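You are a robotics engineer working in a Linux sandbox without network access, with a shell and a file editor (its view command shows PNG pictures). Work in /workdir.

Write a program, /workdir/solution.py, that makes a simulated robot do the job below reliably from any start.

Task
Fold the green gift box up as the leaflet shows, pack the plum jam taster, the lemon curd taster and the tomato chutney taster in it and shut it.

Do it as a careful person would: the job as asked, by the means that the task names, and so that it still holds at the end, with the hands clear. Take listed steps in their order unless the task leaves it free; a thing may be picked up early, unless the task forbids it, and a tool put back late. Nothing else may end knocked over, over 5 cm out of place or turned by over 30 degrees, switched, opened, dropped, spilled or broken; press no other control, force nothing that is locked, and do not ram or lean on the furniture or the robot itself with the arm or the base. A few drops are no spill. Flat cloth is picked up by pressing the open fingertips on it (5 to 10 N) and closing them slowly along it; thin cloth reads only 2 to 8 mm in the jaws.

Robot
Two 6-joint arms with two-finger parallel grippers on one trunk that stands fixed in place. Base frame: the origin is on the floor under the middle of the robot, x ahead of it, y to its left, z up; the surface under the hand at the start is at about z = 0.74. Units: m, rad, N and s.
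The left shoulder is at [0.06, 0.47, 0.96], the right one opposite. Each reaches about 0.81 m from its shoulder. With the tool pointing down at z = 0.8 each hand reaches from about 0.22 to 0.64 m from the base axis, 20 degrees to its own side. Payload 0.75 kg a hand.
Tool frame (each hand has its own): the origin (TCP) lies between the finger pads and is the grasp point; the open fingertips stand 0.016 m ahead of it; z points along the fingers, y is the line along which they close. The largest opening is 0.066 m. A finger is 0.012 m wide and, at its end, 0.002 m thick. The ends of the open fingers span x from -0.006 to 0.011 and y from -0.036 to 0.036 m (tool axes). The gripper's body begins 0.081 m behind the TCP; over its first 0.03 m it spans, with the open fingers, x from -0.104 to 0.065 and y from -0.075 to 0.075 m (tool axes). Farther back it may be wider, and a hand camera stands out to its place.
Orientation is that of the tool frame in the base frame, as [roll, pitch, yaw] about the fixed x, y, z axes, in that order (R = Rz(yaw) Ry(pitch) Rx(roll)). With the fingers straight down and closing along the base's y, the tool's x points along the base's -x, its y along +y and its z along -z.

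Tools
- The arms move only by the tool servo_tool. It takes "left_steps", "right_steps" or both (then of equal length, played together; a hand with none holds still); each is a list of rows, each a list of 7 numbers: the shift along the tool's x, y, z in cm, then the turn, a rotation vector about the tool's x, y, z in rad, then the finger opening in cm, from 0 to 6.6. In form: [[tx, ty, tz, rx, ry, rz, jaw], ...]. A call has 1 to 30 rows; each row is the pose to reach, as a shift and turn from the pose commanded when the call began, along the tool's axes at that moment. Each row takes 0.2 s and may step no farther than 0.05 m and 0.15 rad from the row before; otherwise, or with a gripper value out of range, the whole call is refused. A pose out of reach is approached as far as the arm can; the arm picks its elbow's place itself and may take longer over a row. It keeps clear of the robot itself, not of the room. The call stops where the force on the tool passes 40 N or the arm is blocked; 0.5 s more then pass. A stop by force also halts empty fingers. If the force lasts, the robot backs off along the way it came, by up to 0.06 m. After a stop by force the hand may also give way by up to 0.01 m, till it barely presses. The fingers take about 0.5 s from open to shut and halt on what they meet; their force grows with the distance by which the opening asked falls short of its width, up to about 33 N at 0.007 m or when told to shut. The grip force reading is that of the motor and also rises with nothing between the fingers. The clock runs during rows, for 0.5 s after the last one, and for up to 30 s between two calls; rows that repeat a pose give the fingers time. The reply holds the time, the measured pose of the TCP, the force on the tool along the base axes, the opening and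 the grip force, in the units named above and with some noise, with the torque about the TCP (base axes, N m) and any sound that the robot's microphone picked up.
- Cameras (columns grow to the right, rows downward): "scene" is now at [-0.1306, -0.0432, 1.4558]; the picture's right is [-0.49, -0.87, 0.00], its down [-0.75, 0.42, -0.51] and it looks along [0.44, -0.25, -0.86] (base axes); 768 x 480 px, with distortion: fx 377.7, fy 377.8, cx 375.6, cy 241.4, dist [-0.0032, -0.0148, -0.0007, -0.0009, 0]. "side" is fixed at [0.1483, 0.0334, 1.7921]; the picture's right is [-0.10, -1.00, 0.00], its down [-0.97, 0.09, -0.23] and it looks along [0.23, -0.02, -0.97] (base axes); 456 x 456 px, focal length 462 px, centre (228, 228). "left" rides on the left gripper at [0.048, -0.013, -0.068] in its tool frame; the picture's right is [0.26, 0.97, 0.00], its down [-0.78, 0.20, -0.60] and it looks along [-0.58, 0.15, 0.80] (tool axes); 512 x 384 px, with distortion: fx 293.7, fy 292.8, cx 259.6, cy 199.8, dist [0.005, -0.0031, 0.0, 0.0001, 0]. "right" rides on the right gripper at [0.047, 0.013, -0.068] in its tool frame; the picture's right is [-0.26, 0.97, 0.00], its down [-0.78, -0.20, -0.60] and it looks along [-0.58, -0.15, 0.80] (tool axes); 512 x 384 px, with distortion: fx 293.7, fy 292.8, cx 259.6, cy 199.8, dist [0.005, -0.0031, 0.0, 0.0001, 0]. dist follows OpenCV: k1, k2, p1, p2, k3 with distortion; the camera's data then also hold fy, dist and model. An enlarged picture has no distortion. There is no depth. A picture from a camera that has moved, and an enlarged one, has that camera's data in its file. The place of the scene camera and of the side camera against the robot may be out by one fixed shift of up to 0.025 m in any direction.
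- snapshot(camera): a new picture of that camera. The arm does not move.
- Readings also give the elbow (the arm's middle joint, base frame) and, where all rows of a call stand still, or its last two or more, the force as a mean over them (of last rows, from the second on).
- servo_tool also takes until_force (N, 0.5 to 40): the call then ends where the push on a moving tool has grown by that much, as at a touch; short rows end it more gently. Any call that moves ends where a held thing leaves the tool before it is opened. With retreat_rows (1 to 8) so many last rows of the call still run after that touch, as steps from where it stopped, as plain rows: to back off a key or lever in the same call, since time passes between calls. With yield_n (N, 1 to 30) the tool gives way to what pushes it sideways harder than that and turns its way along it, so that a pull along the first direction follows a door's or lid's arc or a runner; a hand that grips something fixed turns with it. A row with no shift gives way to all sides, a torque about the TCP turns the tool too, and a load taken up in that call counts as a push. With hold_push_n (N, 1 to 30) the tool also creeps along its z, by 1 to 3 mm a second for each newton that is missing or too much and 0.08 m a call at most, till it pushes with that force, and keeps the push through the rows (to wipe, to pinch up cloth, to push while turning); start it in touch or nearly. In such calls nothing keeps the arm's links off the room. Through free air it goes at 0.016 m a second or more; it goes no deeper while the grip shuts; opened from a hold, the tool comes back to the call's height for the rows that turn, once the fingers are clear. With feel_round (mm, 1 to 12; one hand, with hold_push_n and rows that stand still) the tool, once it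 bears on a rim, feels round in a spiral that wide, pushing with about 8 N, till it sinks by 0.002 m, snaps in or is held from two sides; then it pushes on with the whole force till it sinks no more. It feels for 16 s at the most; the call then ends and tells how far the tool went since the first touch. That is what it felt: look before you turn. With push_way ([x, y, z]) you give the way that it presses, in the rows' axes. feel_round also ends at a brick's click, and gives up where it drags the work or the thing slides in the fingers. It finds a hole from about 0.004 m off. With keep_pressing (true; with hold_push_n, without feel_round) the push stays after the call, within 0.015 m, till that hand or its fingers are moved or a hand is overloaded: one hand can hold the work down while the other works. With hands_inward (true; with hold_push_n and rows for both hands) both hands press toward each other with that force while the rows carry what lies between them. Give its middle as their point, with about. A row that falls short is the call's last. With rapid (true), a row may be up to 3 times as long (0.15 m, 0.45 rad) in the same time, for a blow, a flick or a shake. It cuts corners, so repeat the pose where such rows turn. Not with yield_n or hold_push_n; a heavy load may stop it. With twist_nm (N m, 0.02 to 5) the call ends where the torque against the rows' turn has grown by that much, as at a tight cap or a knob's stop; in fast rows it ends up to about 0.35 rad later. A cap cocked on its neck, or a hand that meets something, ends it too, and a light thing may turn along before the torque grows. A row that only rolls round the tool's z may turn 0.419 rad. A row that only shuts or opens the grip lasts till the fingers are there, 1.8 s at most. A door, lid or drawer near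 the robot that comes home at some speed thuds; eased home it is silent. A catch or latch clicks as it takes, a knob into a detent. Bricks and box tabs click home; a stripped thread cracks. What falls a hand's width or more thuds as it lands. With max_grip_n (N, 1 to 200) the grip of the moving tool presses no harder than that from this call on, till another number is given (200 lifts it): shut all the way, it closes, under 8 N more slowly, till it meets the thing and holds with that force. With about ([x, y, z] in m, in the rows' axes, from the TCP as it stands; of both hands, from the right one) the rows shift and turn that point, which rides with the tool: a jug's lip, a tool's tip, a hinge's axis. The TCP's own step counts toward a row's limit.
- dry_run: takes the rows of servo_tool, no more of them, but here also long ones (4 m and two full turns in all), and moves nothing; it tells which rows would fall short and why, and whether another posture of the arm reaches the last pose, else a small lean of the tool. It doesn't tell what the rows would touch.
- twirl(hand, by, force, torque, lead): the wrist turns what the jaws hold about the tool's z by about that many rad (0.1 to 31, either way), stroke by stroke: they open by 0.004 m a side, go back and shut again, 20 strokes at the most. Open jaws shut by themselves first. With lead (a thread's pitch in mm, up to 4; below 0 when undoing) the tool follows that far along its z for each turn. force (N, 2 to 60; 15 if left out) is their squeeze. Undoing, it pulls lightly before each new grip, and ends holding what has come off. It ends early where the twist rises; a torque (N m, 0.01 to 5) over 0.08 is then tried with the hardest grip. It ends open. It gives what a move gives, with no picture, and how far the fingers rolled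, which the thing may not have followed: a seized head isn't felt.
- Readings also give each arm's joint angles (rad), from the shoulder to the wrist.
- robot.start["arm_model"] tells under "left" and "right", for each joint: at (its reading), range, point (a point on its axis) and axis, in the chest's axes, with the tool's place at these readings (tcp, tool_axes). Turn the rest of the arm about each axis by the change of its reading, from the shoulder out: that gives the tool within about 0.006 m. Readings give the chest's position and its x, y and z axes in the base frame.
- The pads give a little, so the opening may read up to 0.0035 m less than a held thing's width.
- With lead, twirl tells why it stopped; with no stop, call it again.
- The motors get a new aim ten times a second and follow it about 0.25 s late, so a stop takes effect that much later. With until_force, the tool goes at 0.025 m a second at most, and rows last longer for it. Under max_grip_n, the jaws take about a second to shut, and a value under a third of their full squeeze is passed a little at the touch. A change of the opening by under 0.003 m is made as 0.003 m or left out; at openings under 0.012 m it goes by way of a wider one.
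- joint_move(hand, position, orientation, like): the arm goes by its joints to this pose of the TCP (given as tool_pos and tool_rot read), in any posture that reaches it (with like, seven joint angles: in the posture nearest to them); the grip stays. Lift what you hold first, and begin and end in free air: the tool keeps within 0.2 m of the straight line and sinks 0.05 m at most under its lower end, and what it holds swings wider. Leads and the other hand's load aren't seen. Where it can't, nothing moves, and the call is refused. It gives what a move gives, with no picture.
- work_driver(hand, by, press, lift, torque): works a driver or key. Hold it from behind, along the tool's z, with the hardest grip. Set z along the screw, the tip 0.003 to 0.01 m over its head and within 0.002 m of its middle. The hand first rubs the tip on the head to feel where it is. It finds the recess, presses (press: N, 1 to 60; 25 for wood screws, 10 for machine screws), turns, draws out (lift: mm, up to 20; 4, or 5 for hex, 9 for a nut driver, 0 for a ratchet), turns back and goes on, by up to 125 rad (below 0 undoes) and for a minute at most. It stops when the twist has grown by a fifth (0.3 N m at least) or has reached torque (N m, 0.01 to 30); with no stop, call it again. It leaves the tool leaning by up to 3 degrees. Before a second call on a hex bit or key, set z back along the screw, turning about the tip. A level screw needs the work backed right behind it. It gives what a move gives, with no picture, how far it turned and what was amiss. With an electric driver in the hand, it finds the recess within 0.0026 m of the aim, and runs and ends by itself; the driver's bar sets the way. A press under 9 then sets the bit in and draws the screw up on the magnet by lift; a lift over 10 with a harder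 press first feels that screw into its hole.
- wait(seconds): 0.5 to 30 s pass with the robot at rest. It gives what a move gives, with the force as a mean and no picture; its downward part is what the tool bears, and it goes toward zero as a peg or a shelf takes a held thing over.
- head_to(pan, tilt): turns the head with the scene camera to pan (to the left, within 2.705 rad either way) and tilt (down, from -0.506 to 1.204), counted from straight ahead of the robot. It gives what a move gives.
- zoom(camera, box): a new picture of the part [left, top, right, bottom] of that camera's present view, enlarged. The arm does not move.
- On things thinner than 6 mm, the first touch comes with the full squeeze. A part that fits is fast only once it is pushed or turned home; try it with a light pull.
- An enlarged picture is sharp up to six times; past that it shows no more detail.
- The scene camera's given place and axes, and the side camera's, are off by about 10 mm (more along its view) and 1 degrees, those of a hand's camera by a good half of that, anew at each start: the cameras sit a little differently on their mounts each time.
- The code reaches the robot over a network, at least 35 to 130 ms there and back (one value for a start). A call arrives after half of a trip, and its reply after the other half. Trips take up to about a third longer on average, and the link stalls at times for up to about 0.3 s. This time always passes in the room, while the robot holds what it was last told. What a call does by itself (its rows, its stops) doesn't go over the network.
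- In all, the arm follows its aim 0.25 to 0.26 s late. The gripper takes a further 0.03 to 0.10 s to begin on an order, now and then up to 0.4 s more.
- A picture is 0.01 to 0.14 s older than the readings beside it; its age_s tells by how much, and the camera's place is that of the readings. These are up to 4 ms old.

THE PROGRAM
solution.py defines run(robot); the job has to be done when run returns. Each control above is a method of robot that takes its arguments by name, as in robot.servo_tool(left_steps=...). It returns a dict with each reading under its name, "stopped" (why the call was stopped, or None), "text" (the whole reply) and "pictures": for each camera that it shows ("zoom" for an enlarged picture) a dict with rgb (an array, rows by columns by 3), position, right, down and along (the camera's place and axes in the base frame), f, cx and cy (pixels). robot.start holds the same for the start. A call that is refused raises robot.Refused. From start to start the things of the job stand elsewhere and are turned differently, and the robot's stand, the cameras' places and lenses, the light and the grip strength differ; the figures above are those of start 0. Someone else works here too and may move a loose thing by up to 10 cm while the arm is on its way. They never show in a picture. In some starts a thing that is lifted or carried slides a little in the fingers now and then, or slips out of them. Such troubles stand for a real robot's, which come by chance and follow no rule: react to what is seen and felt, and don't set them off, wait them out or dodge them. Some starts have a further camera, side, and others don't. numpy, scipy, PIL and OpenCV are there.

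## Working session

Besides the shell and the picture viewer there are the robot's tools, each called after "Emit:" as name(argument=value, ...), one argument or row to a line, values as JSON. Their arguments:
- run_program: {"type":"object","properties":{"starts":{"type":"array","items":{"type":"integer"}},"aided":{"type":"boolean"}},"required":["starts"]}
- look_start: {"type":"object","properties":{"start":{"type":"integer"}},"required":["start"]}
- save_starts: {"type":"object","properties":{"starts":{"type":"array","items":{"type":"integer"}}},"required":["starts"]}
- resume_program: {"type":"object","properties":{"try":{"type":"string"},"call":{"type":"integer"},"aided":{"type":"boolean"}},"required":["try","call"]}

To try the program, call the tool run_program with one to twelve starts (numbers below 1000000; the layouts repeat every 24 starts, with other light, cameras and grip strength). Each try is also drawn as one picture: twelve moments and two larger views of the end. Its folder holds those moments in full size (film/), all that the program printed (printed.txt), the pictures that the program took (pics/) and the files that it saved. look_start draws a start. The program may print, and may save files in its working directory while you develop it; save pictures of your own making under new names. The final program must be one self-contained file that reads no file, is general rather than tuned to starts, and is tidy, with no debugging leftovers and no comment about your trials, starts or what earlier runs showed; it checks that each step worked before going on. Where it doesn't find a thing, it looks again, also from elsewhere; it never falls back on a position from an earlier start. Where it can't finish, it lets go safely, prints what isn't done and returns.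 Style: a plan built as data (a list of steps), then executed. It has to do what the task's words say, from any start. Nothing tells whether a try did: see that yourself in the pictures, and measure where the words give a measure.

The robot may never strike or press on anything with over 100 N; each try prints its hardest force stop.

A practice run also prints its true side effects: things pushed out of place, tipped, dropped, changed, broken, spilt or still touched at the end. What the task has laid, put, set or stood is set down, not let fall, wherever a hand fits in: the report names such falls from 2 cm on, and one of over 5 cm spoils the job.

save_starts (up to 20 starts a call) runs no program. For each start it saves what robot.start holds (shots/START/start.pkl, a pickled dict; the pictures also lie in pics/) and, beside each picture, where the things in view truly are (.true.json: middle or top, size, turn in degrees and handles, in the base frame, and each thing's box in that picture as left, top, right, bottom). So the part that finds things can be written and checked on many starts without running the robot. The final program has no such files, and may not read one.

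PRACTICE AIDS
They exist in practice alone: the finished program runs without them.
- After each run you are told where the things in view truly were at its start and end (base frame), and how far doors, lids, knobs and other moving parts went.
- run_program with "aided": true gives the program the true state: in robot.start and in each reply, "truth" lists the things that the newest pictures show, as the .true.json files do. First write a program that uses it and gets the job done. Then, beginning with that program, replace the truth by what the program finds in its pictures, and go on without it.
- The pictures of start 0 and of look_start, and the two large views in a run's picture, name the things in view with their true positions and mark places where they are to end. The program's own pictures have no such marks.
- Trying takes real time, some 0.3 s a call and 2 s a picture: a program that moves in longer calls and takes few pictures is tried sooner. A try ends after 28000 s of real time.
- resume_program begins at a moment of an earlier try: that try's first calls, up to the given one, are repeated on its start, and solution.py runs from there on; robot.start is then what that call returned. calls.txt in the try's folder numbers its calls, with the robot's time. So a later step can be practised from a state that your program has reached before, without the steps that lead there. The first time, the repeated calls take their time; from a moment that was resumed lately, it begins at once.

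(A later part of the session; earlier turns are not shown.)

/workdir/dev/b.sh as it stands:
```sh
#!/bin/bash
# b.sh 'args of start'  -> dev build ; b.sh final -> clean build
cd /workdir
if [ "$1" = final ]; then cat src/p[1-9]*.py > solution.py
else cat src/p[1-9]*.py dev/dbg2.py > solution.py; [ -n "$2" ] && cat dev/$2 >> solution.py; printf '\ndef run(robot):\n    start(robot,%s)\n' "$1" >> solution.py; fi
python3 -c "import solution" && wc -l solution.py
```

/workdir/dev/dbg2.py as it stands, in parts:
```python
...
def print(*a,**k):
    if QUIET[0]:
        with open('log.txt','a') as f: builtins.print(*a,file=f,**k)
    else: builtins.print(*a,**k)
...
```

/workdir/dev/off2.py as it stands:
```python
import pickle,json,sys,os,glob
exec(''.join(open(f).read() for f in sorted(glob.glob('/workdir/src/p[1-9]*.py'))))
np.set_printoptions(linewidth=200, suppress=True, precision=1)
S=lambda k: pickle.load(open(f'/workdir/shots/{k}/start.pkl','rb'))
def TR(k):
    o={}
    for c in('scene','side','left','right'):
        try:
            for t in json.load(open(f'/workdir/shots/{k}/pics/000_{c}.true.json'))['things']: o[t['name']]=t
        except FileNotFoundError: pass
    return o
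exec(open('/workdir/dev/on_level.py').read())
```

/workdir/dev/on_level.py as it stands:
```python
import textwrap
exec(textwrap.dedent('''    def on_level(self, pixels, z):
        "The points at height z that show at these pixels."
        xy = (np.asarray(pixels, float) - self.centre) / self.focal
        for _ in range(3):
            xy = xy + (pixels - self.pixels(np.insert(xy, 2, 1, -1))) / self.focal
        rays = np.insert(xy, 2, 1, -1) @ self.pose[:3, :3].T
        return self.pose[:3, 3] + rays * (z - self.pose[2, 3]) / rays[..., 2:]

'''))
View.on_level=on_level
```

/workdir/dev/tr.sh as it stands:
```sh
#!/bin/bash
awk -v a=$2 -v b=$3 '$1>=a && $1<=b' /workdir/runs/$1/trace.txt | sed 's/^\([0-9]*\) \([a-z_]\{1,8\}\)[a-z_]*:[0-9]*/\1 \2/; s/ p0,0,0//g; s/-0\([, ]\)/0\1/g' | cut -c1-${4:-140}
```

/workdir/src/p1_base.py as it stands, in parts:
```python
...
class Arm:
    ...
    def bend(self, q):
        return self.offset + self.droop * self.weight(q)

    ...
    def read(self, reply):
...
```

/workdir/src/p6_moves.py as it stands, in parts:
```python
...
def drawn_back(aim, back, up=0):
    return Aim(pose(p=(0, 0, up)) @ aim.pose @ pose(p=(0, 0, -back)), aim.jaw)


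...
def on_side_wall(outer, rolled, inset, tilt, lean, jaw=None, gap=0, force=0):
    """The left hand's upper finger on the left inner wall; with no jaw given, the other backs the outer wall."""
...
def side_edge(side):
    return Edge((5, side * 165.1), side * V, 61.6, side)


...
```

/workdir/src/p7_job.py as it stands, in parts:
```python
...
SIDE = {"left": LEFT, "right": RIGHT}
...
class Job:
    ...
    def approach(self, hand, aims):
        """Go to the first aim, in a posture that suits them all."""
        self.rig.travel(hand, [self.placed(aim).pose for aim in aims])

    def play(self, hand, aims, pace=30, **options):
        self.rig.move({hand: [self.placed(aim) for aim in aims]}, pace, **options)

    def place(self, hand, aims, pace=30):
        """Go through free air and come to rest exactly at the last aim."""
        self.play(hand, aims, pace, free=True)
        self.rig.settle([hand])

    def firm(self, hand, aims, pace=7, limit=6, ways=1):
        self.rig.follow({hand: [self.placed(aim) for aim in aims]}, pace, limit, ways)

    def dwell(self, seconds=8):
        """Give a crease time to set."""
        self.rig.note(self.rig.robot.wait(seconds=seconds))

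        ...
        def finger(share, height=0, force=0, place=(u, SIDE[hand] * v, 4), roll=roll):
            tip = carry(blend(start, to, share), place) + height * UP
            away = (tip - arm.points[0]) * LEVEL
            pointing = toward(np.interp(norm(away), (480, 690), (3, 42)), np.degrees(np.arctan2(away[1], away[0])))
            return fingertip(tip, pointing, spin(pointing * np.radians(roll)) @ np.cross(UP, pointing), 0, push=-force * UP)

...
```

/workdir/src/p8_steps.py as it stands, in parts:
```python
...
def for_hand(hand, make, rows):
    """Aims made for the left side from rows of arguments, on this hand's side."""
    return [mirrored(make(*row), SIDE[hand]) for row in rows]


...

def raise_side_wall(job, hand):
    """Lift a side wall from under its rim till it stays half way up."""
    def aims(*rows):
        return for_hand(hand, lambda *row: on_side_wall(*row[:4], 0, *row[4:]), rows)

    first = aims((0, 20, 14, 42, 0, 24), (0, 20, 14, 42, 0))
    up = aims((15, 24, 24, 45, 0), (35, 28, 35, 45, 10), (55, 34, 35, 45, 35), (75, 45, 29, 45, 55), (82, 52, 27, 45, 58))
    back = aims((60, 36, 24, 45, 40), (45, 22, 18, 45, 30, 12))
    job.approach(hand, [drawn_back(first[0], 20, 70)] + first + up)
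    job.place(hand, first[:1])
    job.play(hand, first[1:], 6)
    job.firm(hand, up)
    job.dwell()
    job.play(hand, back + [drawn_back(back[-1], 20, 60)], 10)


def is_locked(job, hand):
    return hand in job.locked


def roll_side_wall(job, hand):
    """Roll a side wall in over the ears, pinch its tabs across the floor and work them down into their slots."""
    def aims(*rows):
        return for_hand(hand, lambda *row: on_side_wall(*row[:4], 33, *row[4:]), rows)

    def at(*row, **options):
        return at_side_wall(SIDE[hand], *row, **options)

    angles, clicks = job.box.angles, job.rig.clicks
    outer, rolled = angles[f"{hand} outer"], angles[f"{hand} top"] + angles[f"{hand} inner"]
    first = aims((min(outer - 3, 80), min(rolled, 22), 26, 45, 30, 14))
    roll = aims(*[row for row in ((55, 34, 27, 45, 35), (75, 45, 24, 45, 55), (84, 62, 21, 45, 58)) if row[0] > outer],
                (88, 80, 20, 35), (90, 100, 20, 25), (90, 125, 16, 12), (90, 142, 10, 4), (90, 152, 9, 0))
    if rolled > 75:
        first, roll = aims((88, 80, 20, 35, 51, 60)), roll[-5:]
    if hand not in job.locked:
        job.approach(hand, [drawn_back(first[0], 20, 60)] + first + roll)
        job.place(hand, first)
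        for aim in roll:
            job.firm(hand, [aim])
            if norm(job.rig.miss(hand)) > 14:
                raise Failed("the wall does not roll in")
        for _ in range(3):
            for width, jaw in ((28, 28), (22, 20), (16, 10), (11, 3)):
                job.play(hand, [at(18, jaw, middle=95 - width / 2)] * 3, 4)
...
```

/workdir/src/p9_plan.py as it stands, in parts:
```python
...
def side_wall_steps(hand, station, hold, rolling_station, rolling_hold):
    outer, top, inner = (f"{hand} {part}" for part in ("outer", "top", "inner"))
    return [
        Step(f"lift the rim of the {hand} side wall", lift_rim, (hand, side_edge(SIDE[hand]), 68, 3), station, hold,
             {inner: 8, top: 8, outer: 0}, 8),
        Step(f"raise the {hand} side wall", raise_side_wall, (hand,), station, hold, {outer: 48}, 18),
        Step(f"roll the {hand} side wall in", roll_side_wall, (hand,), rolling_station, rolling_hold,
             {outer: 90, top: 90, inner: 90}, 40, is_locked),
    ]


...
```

```bash
cd /workdir && cat > dev/roll.py <<'EOF'
import sys,re,glob
fns=sys.argv[1].split(',')
for run in sys.argv[2:]:
  for d in sorted(glob.glob(f'/workdir/runs/{run}')):
    try: L=open(d+'/trace.txt').read().split('\n')
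    except: continue
    st={}; seqs=[]; cur=None; prev=''
    log=open(d+'/log.txt').read()
    heard=[int(x) for x in re.findall(r'HEARD (\d+)',log)]
    steps=[(int(n),t) for n,t in re.findall(r'^#(\d+) t\d+ (.*)$',log,re.M)]
    hist={}
    for l in L:
        if not l: continue
        n=int(l.split()[0])
        for k,v in re.findall(r' ([lr](?:ow|wt|iw))=(-?\d+)',l): st[k]=int(v)
        hist[n]=dict(st)
    for (n,t),(m,_) in zip(steps,steps[1:]+[(10**6,'')]):
        if 'side wall' not in t or not any(t.startswith(f) for f in fns): continue
        side='l' if 'left' in t else 'r'
        out=[];last=(-9,-9,-9)
        for k in sorted(hist):
            if n<k<=m:
                a=hist[k]; t_=(a.get(side+'ow',0),a.get(side+'wt',0),a.get(side+'iw',0))
                if max(abs(x-y) for x,y in zip(t_,last))>4: out.append('%d/%d/%d'%t_); last=t_
                if k in heard: out.append('CLICK')
        print(d.split('/')[-1].replace('start',''),t[:4],side,n,' '.join(out)[:170])
EOF
python3 dev/roll.py lift,raise '102*' 101_start10 101_start5 101_start12 099_start7
```

```text
102_0 lift r 482 0/0/0 0/9/9 0/1/1 8/17/32 8/5/16 1/5/16
102_0 rais r 506 1/5/16 2/13/30 13/20/46 39/20/46 72/15/37 81/15/39 81/8/24 45/8/24
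102_11 lift r 486 0/0/0 0/8/8 0/1/1 9/20/25 9/8/11 0/8/11
102_11 rais r 510 0/8/11 0/21/25 11/26/32 17/29/32 44/29/29 72/22/23 83/22/23 83/14/15 46/14/15
102_11 lift l 620 0/0/0 0/11/11 0/1/1 11/19/26 11/7/12
102_11 rais l 660 11/7/12 1/7/12 4/15/21 16/31/35 46/29/28 75/22/22 82/25/24 82/25/15
102_12 lift r 427 0/0/0 0/9/9 0/1/1 10/32/14 10/15/4 1/15/4
102_12 rais r 446 1/15/4 1/30/12 14/47/15 41/47/12 71/40/10 81/40/10 81/24/4 45/24/4
102_12 lift l 553 0/0/0 0/10/10 0/1/1 20/16/15 20/5/4
102_12 rais l 589 20/5/4 8/5/4 8/14/12 8/20/18 31/20/15 54/14/11 83/12/9 90/15/11 90/15/5 50/15/5
102_13 lift r 443 0/0/0 0/7/7 0/1/1 5/30/25 1/12/9
102_13 rais r 471 1/12/9 1/25/20 12/36/23 18/38/23 39/41/23 71/33/17 81/33/17 81/20/10 45/20/10
102_13 lift l 573 0/0/0 0/8/8 0/1/1 10/24/22 10/11/9
102_13 rais l 615 10/11/9 1/11/9 3/20/16 2/25/21 16/40/24 44/36/20 72/30/17 85/30/17 85/28/10
102_14 lift r 450 0/0/0 0/9/8 0/1/1 8/28/20 8/13/8 1/13/8
102_14 rais r 475 1/13/8 1/25/17 16/38/22 39/44/22 68/37/16 80/37/16 80/21/9 44/21/9
102_14 lift l 581 0/0/0 0/10/10 0/1/1 17/19/17 17/7/6
102_14 rais l 619 17/7/6 6/7/6 8/14/13 5/19/18 30/19/18 54/16/14 82/14/11 90/16/11
102_2 lift r 465 0/0/0
102_2 lift r 494 0/-1/2 0/8/10 0/1/2 9/16/31 9/5/15 1/5/15
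102_2 rais r 532 1/5/15 1/13/29 14/19/47 41/19/48 45/17/43 69/14/39 80/14/39 80/7/24 45/7/24
102_5 lift r 442 0/0/0 0/8/8 0/1/1 0/7/60 0/0/31
102_5 rais r 465 0/0/31 4/3/39 13/10/60 27/10/74 48/10/76 69/10/72 69/13/78 69/1/46 36/1/46
102_6 lift r 463 1/0/0 1/8/8 1/1/1 9/15/36 9/4/17 1/4/17
102_6 rais r 491 1/4/17 4/10/28 13/17/53 36/17/56 64/15/51 74/15/51 74/6/28 41/6/28
101_10 lift r 445 0/0/0 2/5/5 9/15/34 9/4/17 1/4/17
101_10 rais r 470 1/4/17 10/8/23 28/12/29 51/12/29 79/10/26 88/10/26 88/4/17 50/4/17
101_10 lift l 578 0/0/0 0/10/10 0/1/1 12/19/26 12/7/11
101_10 rais l 615 12/7/11 1/7/11 10/12/17 26/19/24 52/17/22 80/14/19 89/14/19 89/14/11
101_5 lift r 434 0/0/0 0/8/8 0/0/0 0/6/62 0/0/32
101_5 rais r 454 0/0/32 5/3/38 18/7/51 2/0/33
101_5 rais r 475 2/0/33 7/2/35 19/7/50 4/0/33
101_5 rais r 510 4/0/33 20/7/49 5/0/33
101_12 lift r 538 0/0/0 0/6/59 0/0/28
101_12 rais r 558 0/0/28 5/2/36 19/8/50 3/0/31
101_12 rais r 578 3/0/31 8/2/34 20/7/48 17/10/60 24/12/91 22/12/108 19/12/64 8/12/64
101_12 rais r 606 8/12/64 8/1/64
099_7 lift r 474 0/0/0 0/9/9 0/1/1 7/19/32 7/7/15 1/7/15
099_7 rais r 501 1/7/15 10/12/22 22/17/28 28/17/26 47/15/28 77/15/26 86/14/24 88/8/15 50/8/15
099_7 lift l 618 0/0/0 0/10/10 0/1/1 11/22/24 11/9/10
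099_7 rais l 657 11/9/10 1/9/10 10/14/15 30/19/19 54/19/18 80/17/16 89/15/16 89/15/10
```

```bash
cd /workdir && dev/tr.sh 102_start5 508 562 170; echo; cat src/p4* | sed -n 1,269p
```

```text
508 take L[87,68,82] m0.9,-0.6,0.9 F1,0,0 w44 box4,-2,1,-0
509 take L[87,68,82] m0.1,0.4,0.6 F2,0,-2 w44 box4,-2,1,-0
510 take L[87,68,82] m0.3,0.7,-0.1 F3,-1,0 w2 box3,-2,2,-0
511 take L[72,68,87] m1.3,1.7,-0.8 p0,0,-4 F4,0,3 w2 box2,-1,1,0 bw=79 l=1
512 take L[72,68,87] m1.3,1.3,-0.6 p0,-1,-4 F3,0,4 w2 box2,-1,1,-0
513 take L[61,68,88] m2.1,1.6,-0.8 p0,-1,-8 F4,1,9 w2 box2,-1,1,0 bw=85
514 take L[61,68,88] m1.7,1.7,-0.7 p0,-1,-8 F4,2,11 w2 box2,-1,2,-0
515 take L[61,68,88] m1.4,1.8,-0.6 p-1,-2,-8 F3,1,10 w2 box2,-1,2,-0
516 take L[61,68,88] m0.5,1.6,-0.6 p-1,-2,-8 F1,3,9 w2 box2,-1,2,-0
518 roll_sid L|F10 m0,1,-1 R[-16,-615,308] m10.9,389.6,-190.0 F0,0,1 w29 box3,-3,1,0 bw=87
519 roll_sid L|F10 m0,1,0 R[5,-210,50] m-0.7,-0.7,0.8 F-1,-1,2 w29 box3,-3,1,-0
520 roll_sid L|F10 m0,1,0 R[5,-210,50] m0.6,0.8,0.2 F-2,-1,2 w29 box3,-3,1,-0
521 roll_sid L|F11 m0,1,0 R[5,-210,50] m0.6,0.3,0.2 F2,2,-3 w29 box3,-3,1,-0
522 roll_sid L|F10 m0,1,0 R[5,-149,82] m1.2,-1.3,-1.4 F0,-3,2 w35 box3,-3,1,0 riw=51 row=50
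523 roll_sid L|F10 m0,1,0 R[5,-149,82] m0.9,-0.7,-1.6 p-1,-1,1 F-1,-4,1 w35 box3,-3,1,-0
524 roll_sid L|F9 m0,1,0 R[5,-113,84] m1.2,-1.9,-2.0 F-1,-3,2 w55 box3,-3,1,0 riw=58 rwt=4 row=70
525 roll_sid L|F11 m0,1,0 R[5,-113,84] m1.3,-0.5,-1.0 p0,0,1 F0,-3,1 w55 box3,-3,1,-0
526 roll_sid L|F9 m0,1,0 R[5,-86,74] m1.6,-1.5,-0.1 F-2,-4,2 w58 box3,-3,1,0 riw=64 row=83 rbe=89
527 roll_sid L|F11 m-1,1,0 R[5,-86,74] m1.6,-0.8,-0.7 p1,1,-1 F-1,-3,2 w58 box3,-3,1,-0
528 roll_sid L|F11 m-1,1,0 R[5,-74,66] m2.6,-1.9,0.9 F-1,-4,3 w52 box3,-3,1,0 riw=74 rwt=8 row=90
529 roll_sid L|F12 m-1,1,0 R[5,-74,66] m2.7,-1.5,0.3 p1,2,-1 F-2,-6,4 w52 box3,-3,1,-0
530 roll_sid L|F9 m-1,1,0 R[5,-74,66] m2.8,-1.4,0.1 p0,2,-1 F-2,-9,6 w52 box3,-3,1,-0
531 roll_sid L|F10 m-1,1,0 R[5,-74,66] m2.8,-1.6,-0.0 p0,1,-1 F0,-6,4 w52 box3,-3,1,-0
532 roll_sid L|F11 m-1,1,0 R[5,-71,54] m4.5,-2.6,2.3 F-1,-5,2 w52 box3,-3,1,0 riw=90 rwt=11
533 roll_sid L|F10 m-1,1,0 R[5,-71,54] m3.8,-2.2,0.8 p0,2,-2 F-1,-5,4 w52 box3,-3,1,0 riw=92
534 roll_sid L|F11 m-1,1,0 R[5,-71,54] m3.5,-1.8,-0.1 p0,2,-2 F0,-6,4 w52 box3,-3,1,-0
535 roll_sid L|F11 m-1,1,0 R[5,-71,54] m2.0,-1.5,-0.2 p0,2,-2 F1,-6,3 w52 box2,-3,1,-1
536 roll_sid L|F11 m0,2,0 R[5,-72,40] m1.3,-0.4,1.5 F-1,-3,3 w46 box2,-2,1,-1 riw=116
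537 roll_sid L|F10 m-1,2,-1 R[5,-72,40] m1.3,-0.5,1.3 p0,1,-1 F-1,-4,3 w46 box2,-2,1,-1
538 roll_sid L|F9 m-1,2,-1 R[5,-74,28] m1.7,-1.2,1.2 F-2,-4,2 w40 box2,-2,1,-1 riw=133 rfe=90 row=89
539 roll_sid L|F10 m-1,2,-1 R[5,-74,28] m1.8,-1.1,0.1 p0,1,-1 F-2,-6,2 w40 box2,-2,1,-1
540 roll_sid L|F10 m-1,2,-1 R[5,-74,28] m1.8,-1.0,-0.4 p0,1,-1 F-2,-5,2 w40 box2,-2,1,-1
541 roll_sid L|F11 m-1,2,-1 R[5,-74,28] m1.8,-0.3,-0.3 p0,1,0 F1,-2,2 w40 box2,-2,1,-1 rwt=9
542 roll_sid L|F11 m0,3,-1 R[5,-78,23] m0.2,0.8,0.3 F0,-5,3 w35 box3,-1,1,-1 riw=141 row=90
543 roll_sid L|F11 m0,3,0 R[5,-81,18] m0.1,1.1,4.4 F1,4,1 w27 box3,-1,1,-1 riw=136 rwt=20
544 restore L|F11 m-1,2,0 R[5,-81,18] m0.1,1.1,4.4 F0,0,0 w27 box3,-1,2,-1
545 restore L|F11 m0,2,0 R[5,-81,18] m0.1,1.0,4.4 F1,4,-1 w27 box3,-1,2,-1
546 roll_sid L|F11 m0,2,0 R[5,-81,18] m0.1,1.0,4.4 F1,4,-2 w27 box3,-1,2,-1
547 roll_sid L|F11 m-1,2,-1 R[5,-84,18] m0.4,-0.5,4.5 F0,2,1 w20 box3,-2,1,-1 riw=129 rwt=36
548 restore L|F9 m-1,2,-1 R[5,-84,18] m0.3,-0.5,4.5 F0,1,0 w20 box3,-2,2,-1
549 restore L|F10 m-1,1,0 R[5,-84,18] m0.1,-0.5,4.4 F0,1,-1 w20 box2,-3,1,-1
550 roll_sid L|F11 m-1,1,0 R[5,-84,18] m-0.0,-0.8,4.3 F0,2,0 w20 box2,-3,1,-1
551 roll_sid L|F10 m-1,1,0 R[5,-87,18] m0.4,-1.4,4.1 F-1,2,2 w12 box2,-2,1,-1 riw=126 rwt=49
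552 roll_sid L|F11 m-1,1,0 R[5,-90,18] m0.4,-0.9,4.1 F0,2,0 w8 box3,-2,2,-1 riw=123 rwt=57
553 limit_gr L|F11 m-1,1,0 R[5,-90,18] m0.3,-0.8,3.7 F1,4,0 w9 box3,-2,1,-1 riw=120 rwt=59
554 roll_sid L|F11 m-1,1,0 R[5,-90,18] m0.2,-1.0,3.4 F0,4,0 w9 box3,-2,1,-1
555 roll_sid L|F10 m-1,1,0 R[5,-90,16] m1.0,-0.3,4.6 p0,0,-4 F0,0,10 w9 box2,-2,1,-1
556 roll_sid L|F11 m-1,1,-1 R[5,-90,13] m-0.7,-0.6,-0.9 p0,0,-8 F1,-1,8 w9 box2,-2,1,-1 rwt=60
557 roll_sid L|F11 m-1,1,-1 R[5,-90,10] m-1.7,-0.8,-3.1 p0,0,-12 F2,1,9 w9 box2,-2,1,-1
558 roll_sid L|F11 m-1,1,0 R[5,-90,10] m0.2,-0.6,-1.8 F-1,-4,1 w20 box2,-3,1,-1 rwt=53
559 limit_gr L|F10 m-2,1,-1 R[5,-90,10] m0.2,-0.6,-2.0 F-2,-4,1 w20 box2,-3,1,-1
560 roll_sid L|F10 m-1,1,-1 R[5,-81,18] m-0.1,-0.7,-0.8 F-2,-4,2 w28 box2,-3,1,-1 riw=115 rwt=46
561 roll_sid L|F11 m-1,1,-1 R[5,-84,18] m-0.1,-2.7,-1.3 F1,4,-2 w20 box3,-2,1,-1 riw=121 rwt=49
562 roll_sid L|F11 m-1,1,0 R[5,-87,18] m-0.0,-2.6,-0.9 F1,4,-1 w11 box3,-3,2,-1 rwt=56



# ---------------------------------------------------------------- moving and looking

def hand_pose(tip, pointing, closing, finger=0.0):
    """Tool pose with the fingertips' middle at tip; with finger, the point that far along closing is at tip."""
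    z = unit(pointing)
    y = unit(closing - z * np.dot(closing, z))
    R = np.c_[np.cross(y, z), y, z]
    return pose(R, tip - R @ (TIP + (0, finger, 0)))


def tip_of(T, finger=0.0):
    return carry(T, TIP + (0, finger, 0))


class Rig:
    """The robot with calibrated arms; poses are true poses in the base frame."""

    def __init__(self, robot):
        self.robot = robot
        self.arms = {name: Arm(name, robot.start) for name in HANDS}
        self.scene = View(robot.start["pictures"]["scene"])
        self.scene_error = np.eye(4)
        self.reply = robot.start
        self.obstacle = np.zeros((1, 3))
        self.clicks = 0

    def note(self, reply):
        self.reply = reply
        self.listen(reply)
        for arm in self.arms.values():
            arm.read(reply)
        return reply

    def listen(self, reply):
        self.clicks += "".join(re.findall(r"heard:.*", reply["text"])).count("click")
        return reply

    def look(self, hand):
        arm = self.arms[hand]
        view = View(self.robot.snapshot(camera=hand)["pictures"][hand])
        view.hand, view.q, view.load = hand, arm.q, arm.weight(arm.q)
        view.width, view.read_pose = arm.width, arm.read_pose
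        view.pose = arm.pose @ arm.mount
        return view

    def look_around(self):
        self.scene = View(self.robot.snapshot(camera="scene")["pictures"]["scene"])
        self.scene.pose = self.scene.given @ self.scene_error
        return self.scene

    def look_at(self, points, margin=12):
        """An enlarged picture of the scene camera that holds these points, with a margin in its pixels."""
        height, width = self.scene.rgb.shape[:2]
        pixels = self.scene.project(points)
        low, high = pixels.min(0) - margin, pixels.max(0) + margin
        half = max((high - low)[0] / width, (high - low)[1] / height, 1 / 6) * np.array([width, height]) / 2
        half = np.minimum(half, (width / 2, height / 2))
        middle = np.clip((low + high) / 2, half, (width, height) - half)
        box = [float(c) for c in (*(middle - half), *(middle + half))]
        view = View(self.listen(self.robot.zoom(camera="scene", box=box))["pictures"]["zoom"])
        view.pose = view.given @ self.scene_error
        return view

    def turn_head(self, point):
        offset = np.asarray(point) - (-120, 0, 1460)
        self.note(self.robot.head_to(pan=float(np.arctan2(offset[1], offset[0])),
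                                     tilt=float(min(1.2, np.arctan2(-offset[2], norm(offset[:2]))))))
        return self.look_around()

    def balls(self):
        """Centres and radii of balls that cover both arms."""
        return [np.concatenate(part) for part in zip(*(arm.balls(arm.q) for arm in self.arms.values()))]

    def command(self, hand, T, like):
        """Set the arm's aim to the nominal pose T by its joints, whatever its aim was before."""
        self.note(self.robot.joint_move(
            hand=hand, position=list(T[:3, 3] / 1000), like=list(np.insert(like, 2, 0.0)),
            orientation=list(Rotation.from_matrix(T[:3, :3]).as_euler("xyz"))))
        self.arms[hand].commanded = self.arms[hand].unloaded() if self.reply["stopped"] else T

    def restore(self, hand, T):
        """Give an arm an aim close by: by its joints, which is exact even after a stop, or else by rows."""
        try:
            self.command(hand, T, self.arms[hand].q)
        except self.robot.Refused:
            self.send({hand: [(T, self.arms[hand].jaw)]})

    def swing(self, hand, q):
        """Go to these joint angles by the joints."""
        self.command(hand, self.arms[hand].chain(q)[0], q)
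        self.arms[hand].resume()

    def relax(self, hand):
        """Stay in place without pressing on anything."""
        self.restore(hand, self.arms[hand].unloaded())
        self.arms[hand].resume()

    def swing_costs(self, hand, stops):
        """For each pair of joint poses, the way's length plus a charge for coming near anything."""
        arm, other = self.arms[hand], self.arms[HANDS[hand == "left"]]
        things, (others, sizes) = cKDTree(self.obstacle), other.balls(other.q)
        costs = np.zeros((len(stops), len(stops)))
        for (i, a), (j, b) in itertools.combinations(enumerate(stops), 2):
            length = np.abs((b - a) * (1, 1, 1, 0.5, 0.5, 0.3)).max()
            way = [arm.balls(q) for q in np.linspace(a, b, 4 + int(length / 0.06))]
            centres, radii = np.array([balls[0] for balls in way]), way[0][1]
            x, z = centres[..., 0], centres[..., 2]
            room = np.min([things.query(centres)[0], z - TABLE - 40,
                           from_mount(centres), np.maximum(LEAFLET[0] - x, z - LEAFLET[1]),
                           (norm(centres[:, :, None] - others, axis=-1) - sizes).min(-1)], 0)
            near = np.maximum(0, 45 - (room - radii).min(1)) / 20
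            costs[i, j] = costs[j, i] = 0.4 + length + 0.3 * np.sum(near[1:-1] ** 3)
        return costs

    def go_round(self, hand, goal):
        """Go to these joint angles by the way that keeps clear of the box, the room and the other arm."""
        arm = self.arms[hand]
        if np.abs(arm.q - goal).max() < 0.03:
            return
        stops = [arm.q, goal]
        for q in (arm.q, goal):
            stops += [q + (0, -0.5, 0, 0, 0, 0), q + (0, -0.5, 0.5, 0, 0, 0),
                      np.r_[q[0], PARKED[1:3], q[3:]], np.r_[PARKED[:3], q[3:]]]
        stops = np.clip(stops, arm.limits[:, 0] + 0.02, arm.limits[:, 1] - 0.02)
        costs, here = self.swing_costs(hand, stops), 0
        while here != 1:
            step = shortest_path(costs, indices=1, return_predecessors=True)[1][here]
            if step < 0 or np.sum(costs[1] == 0) > 4:
                raise Failed(f"the {hand} arm finds no free way")
            try:
                self.swing(hand, stops[step])
                here = step
            except self.robot.Refused:
                costs[here, step] = costs[step, here] = 0

    def park(self, hand):
        self.go_round(hand, PARKED)

    def travel(self, hand, path):
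        """Go through free air to the first of these poses, in the posture that suits them all."""
        q = self.arms[hand].posture(path)
        if q is None:
            raise Failed(f"the {hand} hand can't reach {np.round(tip_of(path[-1]))}")
        self.go_round(hand, q)
        self.arms[hand].learnt[:] = 0

    def rows_to(self, hand, last, target, count):
        """Rows of (pose, joint angles, opening, push) from the last one to an Aim; None if a joint would jump."""
        T0, q, jaw, push = last
        rows = []
        for t in np.arange(1, count + 1) / count:
            T = blend(T0, target.pose, t)
            before, q = q, self.arms[hand].reach(T, q)
            if q is None or np.abs(q - before).max() > 0.3:
                return None
            rows.append((T, q, jaw if target.jaw is None else jaw + t * (target.jaw - jaw), push + t * (target.push - push)))
        return rows

    def plan_rows(self, paths, pace):
        """Cut the hands' paths into rows, more of them where a wrist has to turn fast."""
        rows = {hand: [(arm.goal, arm.want, arm.jaw, arm.push)] for hand, arm in self.arms.items() if hand in paths}
        for aims in zip(*paths.values()):
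            gaps = [(*apart(rows[hand][-1][0], aim.pose), norm(aim.push - rows[hand][-1][3])) for hand, aim in zip(paths, aims)]
            count = int(np.ceil(max(max(d / pace, a / min(0.1, pace / 100), f / 4, 0.01) for d, a, f in gaps) - 1e-6))
            for finer in (1, 2, 4, 8):
                more = [self.rows_to(hand, rows[hand][-1], aim, finer * count) for hand, aim in zip(paths, aims)]
                if all(more):
                    break
            else:
                raise Failed(f"a hand can't get to {np.round(tip_of(aims[more.index(None)].pose))}")
            for hand, new in zip(paths, more):
                rows[hand] += new
        return {hand: own[1:] for hand, own in rows.items()}

    def short_rows(self, orders):
        """The hands' rows of (commanded pose, opening), with more rows wherever a step would be too long."""
        last = [self.arms[hand].commanded for hand in orders]
        finer = {hand: [] for hand in orders}
        for rows in zip(*orders.values()):
            gaps = [apart(before, T) for before, (T, _) in zip(last, rows)]
            count = 1 + int(max(max(d / 48, a / 0.135) for d, a in gaps))
            for hand, before, (T, jaw) in zip(orders, last, rows):
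                finer[hand] += [(blend(before, T, (i + 1) / count), jaw) for i in range(count)]
            last = [T for T, _ in rows]
        return finer

    def send(self, orders, holding=False):
        """Give the hands their rows; card that slides out of the jaws doesn't end them."""
        while any(orders.values()):
            orders, steps = self.short_rows(orders), {}
            for hand, rows in orders.items():
                shifts = [(inv(self.arms[hand].commanded) @ T, jaw) for T, jaw in rows[:30]]
                steps[hand + "_steps"] = [[*(T[:3, 3] / 10), *rotvec(T[:3, :3]), jaw / 10] for T, jaw in shifts]
            stopped = self.note(self.robot.servo_tool(**steps))["stopped"]
            if not stopped:
                for hand, rows in orders.items():
                    self.arms[hand].commanded = rows[:30][-1][0]
                    del rows[:30]
                continue
            slid = re.search(r"row (\d+).*held thing left", stopped)
            idle = {hand: arm.commanded for hand, arm in self.arms.items() if hand not in orders}
            for arm in self.arms.values():
                arm.commanded = arm.unloaded()
            for hand, T in idle.items():
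                self.restore(hand, T)
            if holding or not slid:
                for hand in orders:
                    self.relax(hand)
                raise Failed(f"a move was {stopped}")
            for hand, rows in orders.items():
                del rows[:int(slid[1]) - 1]
                self.restore(hand, rows[0][0])

    def move(self, paths, pace=30.0, free=False, ease=0.001, holding=False):
        """Play the hands' paths (lists of Aim) together; pace is in mm a row."""
        orders, before = {hand: [] for hand in paths}, {hand: self.arms[hand].q for hand in paths}
        for hand, rows in self.plan_rows(paths, pace).items():
            arm = self.arms[hand]
            for arm.goal, q, arm.jaw, arm.push in rows:
                arm.slip = np.clip(arm.slip + (q - arm.want) / ease, -1, 1)
                arm.want = q
                orders[hand].append((arm.chain(q + arm.lead(q, arm.slip, arm.push))[0], arm.jaw))
        self.send(orders, holding)
        for hand in paths if free else ():
            self.arms[hand].learn(before[hand])

    def limit_grip(self, hand, force):
        """From now on the hand squeezes no harder than this (N)."""
        still = [[0, 0, 0, 0, 0, 0, self.arms[hand].jaw / 10]]
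        self.note(self.robot.servo_tool(max_grip_n=force, **{hand + "_steps": still}))

    def miss(self, hand):
        arm = self.arms[hand]
        return tip_of(arm.pose) - tip_of(arm.goal)

    def settle(self, hands, tolerance=1.0, tries=3):
        """Correct free hands till they are where they were sent."""
        for _ in range(tries):
            off = [hand for hand in hands if norm(self.miss(hand)) > tolerance]
            if not off:
                return
            for hand in off:
                arm = self.arms[hand]
                error = arm.want - arm.q
                arm.slip = np.where(np.abs(error) > 0.001, np.sign(error), 0.8 * arm.slip)
            self.move({hand: [Aim(self.arms[hand].goal)] for hand in off}, free=True)

    def follow(self, paths, pace, limit, ways=1, tolerance=2.0):
        """Play paths against a load: where a hand trails, it adds up to limit (N) till it has caught up."""
        loads = {hand: np.zeros(3) for hand in paths}
        for aims in zip(*paths.values()):
            for _ in range(4):
                self.move({hand: [Aim(aim.pose, aim.jaw, aim.push + loads[hand])]
                           for hand, aim in zip(paths, aims)}, pace)
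                misses = {hand: ways * self.miss(hand) for hand in paths}
                for hand, miss in misses.items():
                    load = loads[hand] - 0.8 * ways * (self.arms[hand].stiffness() @ miss)
                    loads[hand] = load * min(1, limit / norm(load))
                if max(map(norm, misses.values())) < tolerance:
                    break


class Aim:
    """A pose to reach, with the opening (mm) and the force to press with (N, base axes)."""

    def __init__(self, pose, jaw=None, push=(0, 0, 0)):
        self.pose, self.jaw, self.push = pose, jaw, np.array(push, float)
```

```bash
cd /workdir && cp -r src old/src_before_roll && python3 - <<'EOF'
import re
p='src/p8_steps.py'; s=open(p).read()
old=s[s.index('def raise_side_wall'):s.index('def is_locked')]
new='''def side_wall_angles(job, hand):
    """The outer wall's angle, how far the inner wall is rolled against it, and how far it will be under a finger."""
    angles = job.box.angles
    rolled = angles[f"{hand} top"] + angles[f"{hand} inner"]
    return angles[f"{hand} outer"], rolled, np.clip(1.4 * rolled + 11, 28, 70)


def raise_side_wall(job, hand):
    """Lift a side wall from under its rim till it stays half way up."""
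    def aims(*rows):
        return for_hand(hand, lambda *row: on_side_wall(*row[:4], 0, *row[4:]), rows)

    _, rolled, bent = side_wall_angles(job, hand)
    rolled = np.clip(rolled, 18, 45)
    first = aims((0, rolled, 14, 42, 0, 24), (0, rolled, 14, 42, 0))
    up = aims((12, (rolled + bent) / 2, 17, 45, 0), (30, bent, 20, 45, 10), (52, bent, 21, 45, 35),
              (72, bent, 21, 45, 55), (85, bent, 21, 45, 58))
    back = aims((60, rolled + 10, 20, 45, 40), (45, rolled, 18, 45, 30, 12))
    job.approach(hand, [drawn_back(first[0], 20, 70)] + first + up)
    job.place(hand, first[:1])
    job.play(hand, first[1:], 6)
    job.firm(hand, up)
    job.dwell()
    job.play(hand, back + [drawn_back(back[-1], 20, 60)], 10)


'''
s=s.replace(old,new)
old=s[s.index('    angles, clicks = job.box.angles, job.rig.clicks'):s.index('    if hand not in job.locked:\n        job.approach')]
new='''    (outer, rolled, bent), clicks = side_wall_angles(job, hand), job.rig.clicks
    first = aims((min(outer - 3, 80), min(rolled, 45), 26, 45, 30, 14))
    roll = aims(*[row for row in ((58, bent - 12, 30, 45, 35), (76, bent - 10, 46, 45, 40), (90, bent - 4, 49, 45, 40, 0, 2))
                  if row[0] > outer],
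                (90, 72, 47, 42, 40, 0, 5), (90, 92, 44, 35, None, 0, 5), (90, 115, 40, 25, None, 0, 5),
                (90, 138, 34, 14, None, 0, 3), (90, 142, 10, 4), (90, 152, 9, 0))
    if rolled > 75:
        first, roll = aims((88, 92, 44, 35, 32, 60)), roll[-5:]
'''
s=s.replace(old,new)
s=s.replace('''    """Roll a side wall in over the ears, pinch its tabs across the floor and work them down into their slots."""''','''    """Roll a side wall in over the ears, pinch its tabs across the floor and work them down into their slots.
    The finger starts close to the inner crease, so that the stiffer top crease takes its share of the bend."""''')
open(p,'w').write(s)
p='src/p9_plan.py'; s=open(p).read()
s=s.replace('side_edge(SIDE[hand]), 68, 3)','side_edge(SIDE[hand]), 60, 3)')
open(p,'w').write(s)
EOF
cat dev/t58.py | head -60; dev/b.sh 'stop="pack the plum jam",attempts=2'
```

```text
# whole plan with perfect arms: reach, joint limits and clearances, random joint offsets
exec(open('/workdir/dev/off2.py').read())
class R_:
    Refused=KeyError
    def __init__(s,k): s.start=S(k)
def check(k,rng,verbose=False):
    job=Job(R_(k)); rig=job.rig; tr=TR(k); out=[]; worst={}
    for a in rig.arms.values(): a.offset=rng.normal(0,1,6)*[.015,.015,.015,.045,.045,.045]; a.q=PARKED.copy(); a.pose=a.true_pose(a.q); a.resume()
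    job.jars={n[:-7]:np.array([*np.array(t['centre'][:2])*1000,JAR_FOOT]) for n,t in tr.items() if n.endswith(' taster')}
    b=tr['green gift box']; job.clutter=find_clutter(rig.scene); job.expect(Box(flat_pose(b['centre'][0]*1000,b['centre'][1]*1000,b['yaw']+90)))
    def at(hand,q):
        a=rig.arms[hand]; a.q=q; a.pose=a.true_pose(q); a.width=a.jaw; a.force=np.array([0,0,27.])
        if cur[0].action is pack_jar and a.jaw==30: a.width=41
    def swing(hand,q): at(hand,q); rig.arms[hand].resume()
    def note(key,v):
        key=(cur[0].text,key); worst[key]=min(worst.get(key,999),v)
    def move(paths,pace=30,free=False,ease=0,holding=False):
        th=cKDTree(job.things(cur[0].arguments[0] if cur[0].action is pack_jar else None))
        for hand,rows in rig.plan_rows(paths,pace).items():
            a=rig.arms[hand]; o=rig.arms[HANDS[hand=='left']]; oc,orr=o.balls(o.q)
            for a.goal,a.want,a.jaw,a.push in rows:
                at(hand,a.want); c,r=a.balls(a.q)
                note('lim',100*min((a.q-a.limits[:,0]).min(),(a.limits[:,1]-a.q).min())-6)
                if cur[0].action is not pack_jar: note('things',(th.query(c)[0]-r).min())
                note('mount',(from_mount(c[:12])-r[:12]).min()-10)
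                if len(paths)==1: note('other',(norm(c[:,None]-oc,axis=-1)-orr-r[:,None]).min())
    rig.swing=swing; rig.move=move; rig.limit_grip=lambda *a:0; job.dwell=lambda *a:0
    job.survey=lambda likely=None,*a: job.expect(job.box.changed(angles=likely)); job.find_jars=lambda *a:0
    rig.look=lambda h:None
    G=globals(); G['feel_table']=lambda *a:0; G['find_jar']=lambda v,name,*a: job.jars[name]
    cur=[None]
    for step in make_plan()[2:]:
        cur[0]=step
        try:
            if step.station: step.station.bring(job); job.take_hold(step.hold)
            if step.action is not calibrate_on_blank: step.action(job,*step.arguments)
            if step.gives: job.clear_view(step.gives)
        except Failed as e:
            out.append(f'!{step.text}: {e}')
            for h in HANDS:
                if not(job.hold and job.hold.hand==h): swing(h,PARKED)
        job.survey(step.gives)
        if step.action is roll_side_wall: job.lock(step.arguments[0])
        if step.action is pack_jar: job.jars.pop(step.arguments[0],0)
    print(k,*out,*[f"[{''.join(w[0] for w in t.split())} {key} {v:.0f}]" for (t,key),v in worst.items() if v<0],flush=True)
if __name__=='__main__':
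    for k in map(int,sys.argv[1:]): check(k%24,np.random.default_rng(k))
2274 solution.py
```

```bash
cd /workdir && (for k in 5 0 2 6; do python3 dev/t58.py $k & done; wait); nproc
```

```text
6 [rtfw other -2] [rtlswi other -7]
2 [rtfw other -2] [rtlswi other -7]
0 [rtfw other -2] [rtlswi other -7]
5 [ltlfe lim -0] [rtfw other -2] [ftrfei lim -0] [rtlswi other -7]
2
```

```bash
cd /workdir && cat dev/off2.py | head -20; cp -r src /tmp/src_new; cp old/src_before_roll/* src/; python3 dev/t58.py 0; cp /tmp/src_new/* src/; grep -n "def hand_balls" -B12 -A22 src/p1*
```

```text
import pickle,json,sys,os,glob
exec(''.join(open(f).read() for f in sorted(glob.glob('/workdir/src/p[1-9]*.py'))))
np.set_printoptions(linewidth=200, suppress=True, precision=1)
S=lambda k: pickle.load(open(f'/workdir/shots/{k}/start.pkl','rb'))
def TR(k):
    o={}
    for c in('scene','side','left','right'):
        try:
            for t in json.load(open(f'/workdir/shots/{k}/pics/000_{c}.true.json'))['things']: o[t['name']]=t
        except FileNotFoundError: pass
    return o
exec(open('/workdir/dev/on_level.py').read())
0 [rtfw other -2] [rtlswi other -7]
92-        x -= prior * np.linalg.solve(H, J.T @ (w * r) + x / prior)
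93-    return x, prior * np.sqrt(np.diag(inv(H)))
94-
95-
96-# ---------------------------------------------------------------- the arms
97-
98-TIP = np.array([3.3, 0.0, 16.0])
99-JOINTS = [0, 1, 3, 4, 5, 6]
100-PARKED = np.array([-0.1, -0.35, 1.9, 0.0, 1.55, -0.1])
101-STIFFNESS = np.array([50.0, 265.0, 227.0, 20.0, 45.0, 10.0])
102-
103-
104:def hand_balls(T, jaw):
105-    """Centres and radii of balls that cover a hand."""
106-    half = jaw / 2
107-    balls = np.array([(x, side * y, z, r) for side in (1, -1) for x, y, z, r in (
108-        (3, half + 2, 10, 7), (0, half + 8, -18, 15), (0, half + 16, -55, 26), (0, 60, -78, 18))] + [
109-        (0, 0, -100, 42), (-83, 0, -98, 30), (52, 0, -80, 26), (0, 0, -160, 45)])
110-    return carry(T, balls[:, :3]), balls[:, 3]
111-
112-
113-def from_mount(points):
114-    """Distance of points from the plate that bears the arms."""
115-    ahead, above = points[..., 0] - MOUNT[0], points[..., 2] - MOUNT[1]
116-    return np.where((ahead > 0) & (above > 0), np.hypot(ahead, above), np.maximum(ahead, above))
117-
118-
119-class Arm:
120-    """Kinematics of one arm, with its calibration and a model of its soft, sticky joints."""
121-
122-    def __init__(self, name, start):
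123-        model = start["arm_model"][name]
124-        chest = np.array(start["chest position"])
125-        self.name = name
126-        self.zero = np.array(model["at"])[JOINTS]
```

```bash
cd /workdir && dev/b.sh 'attempts=3'
```

```text
2274 solution.py
```

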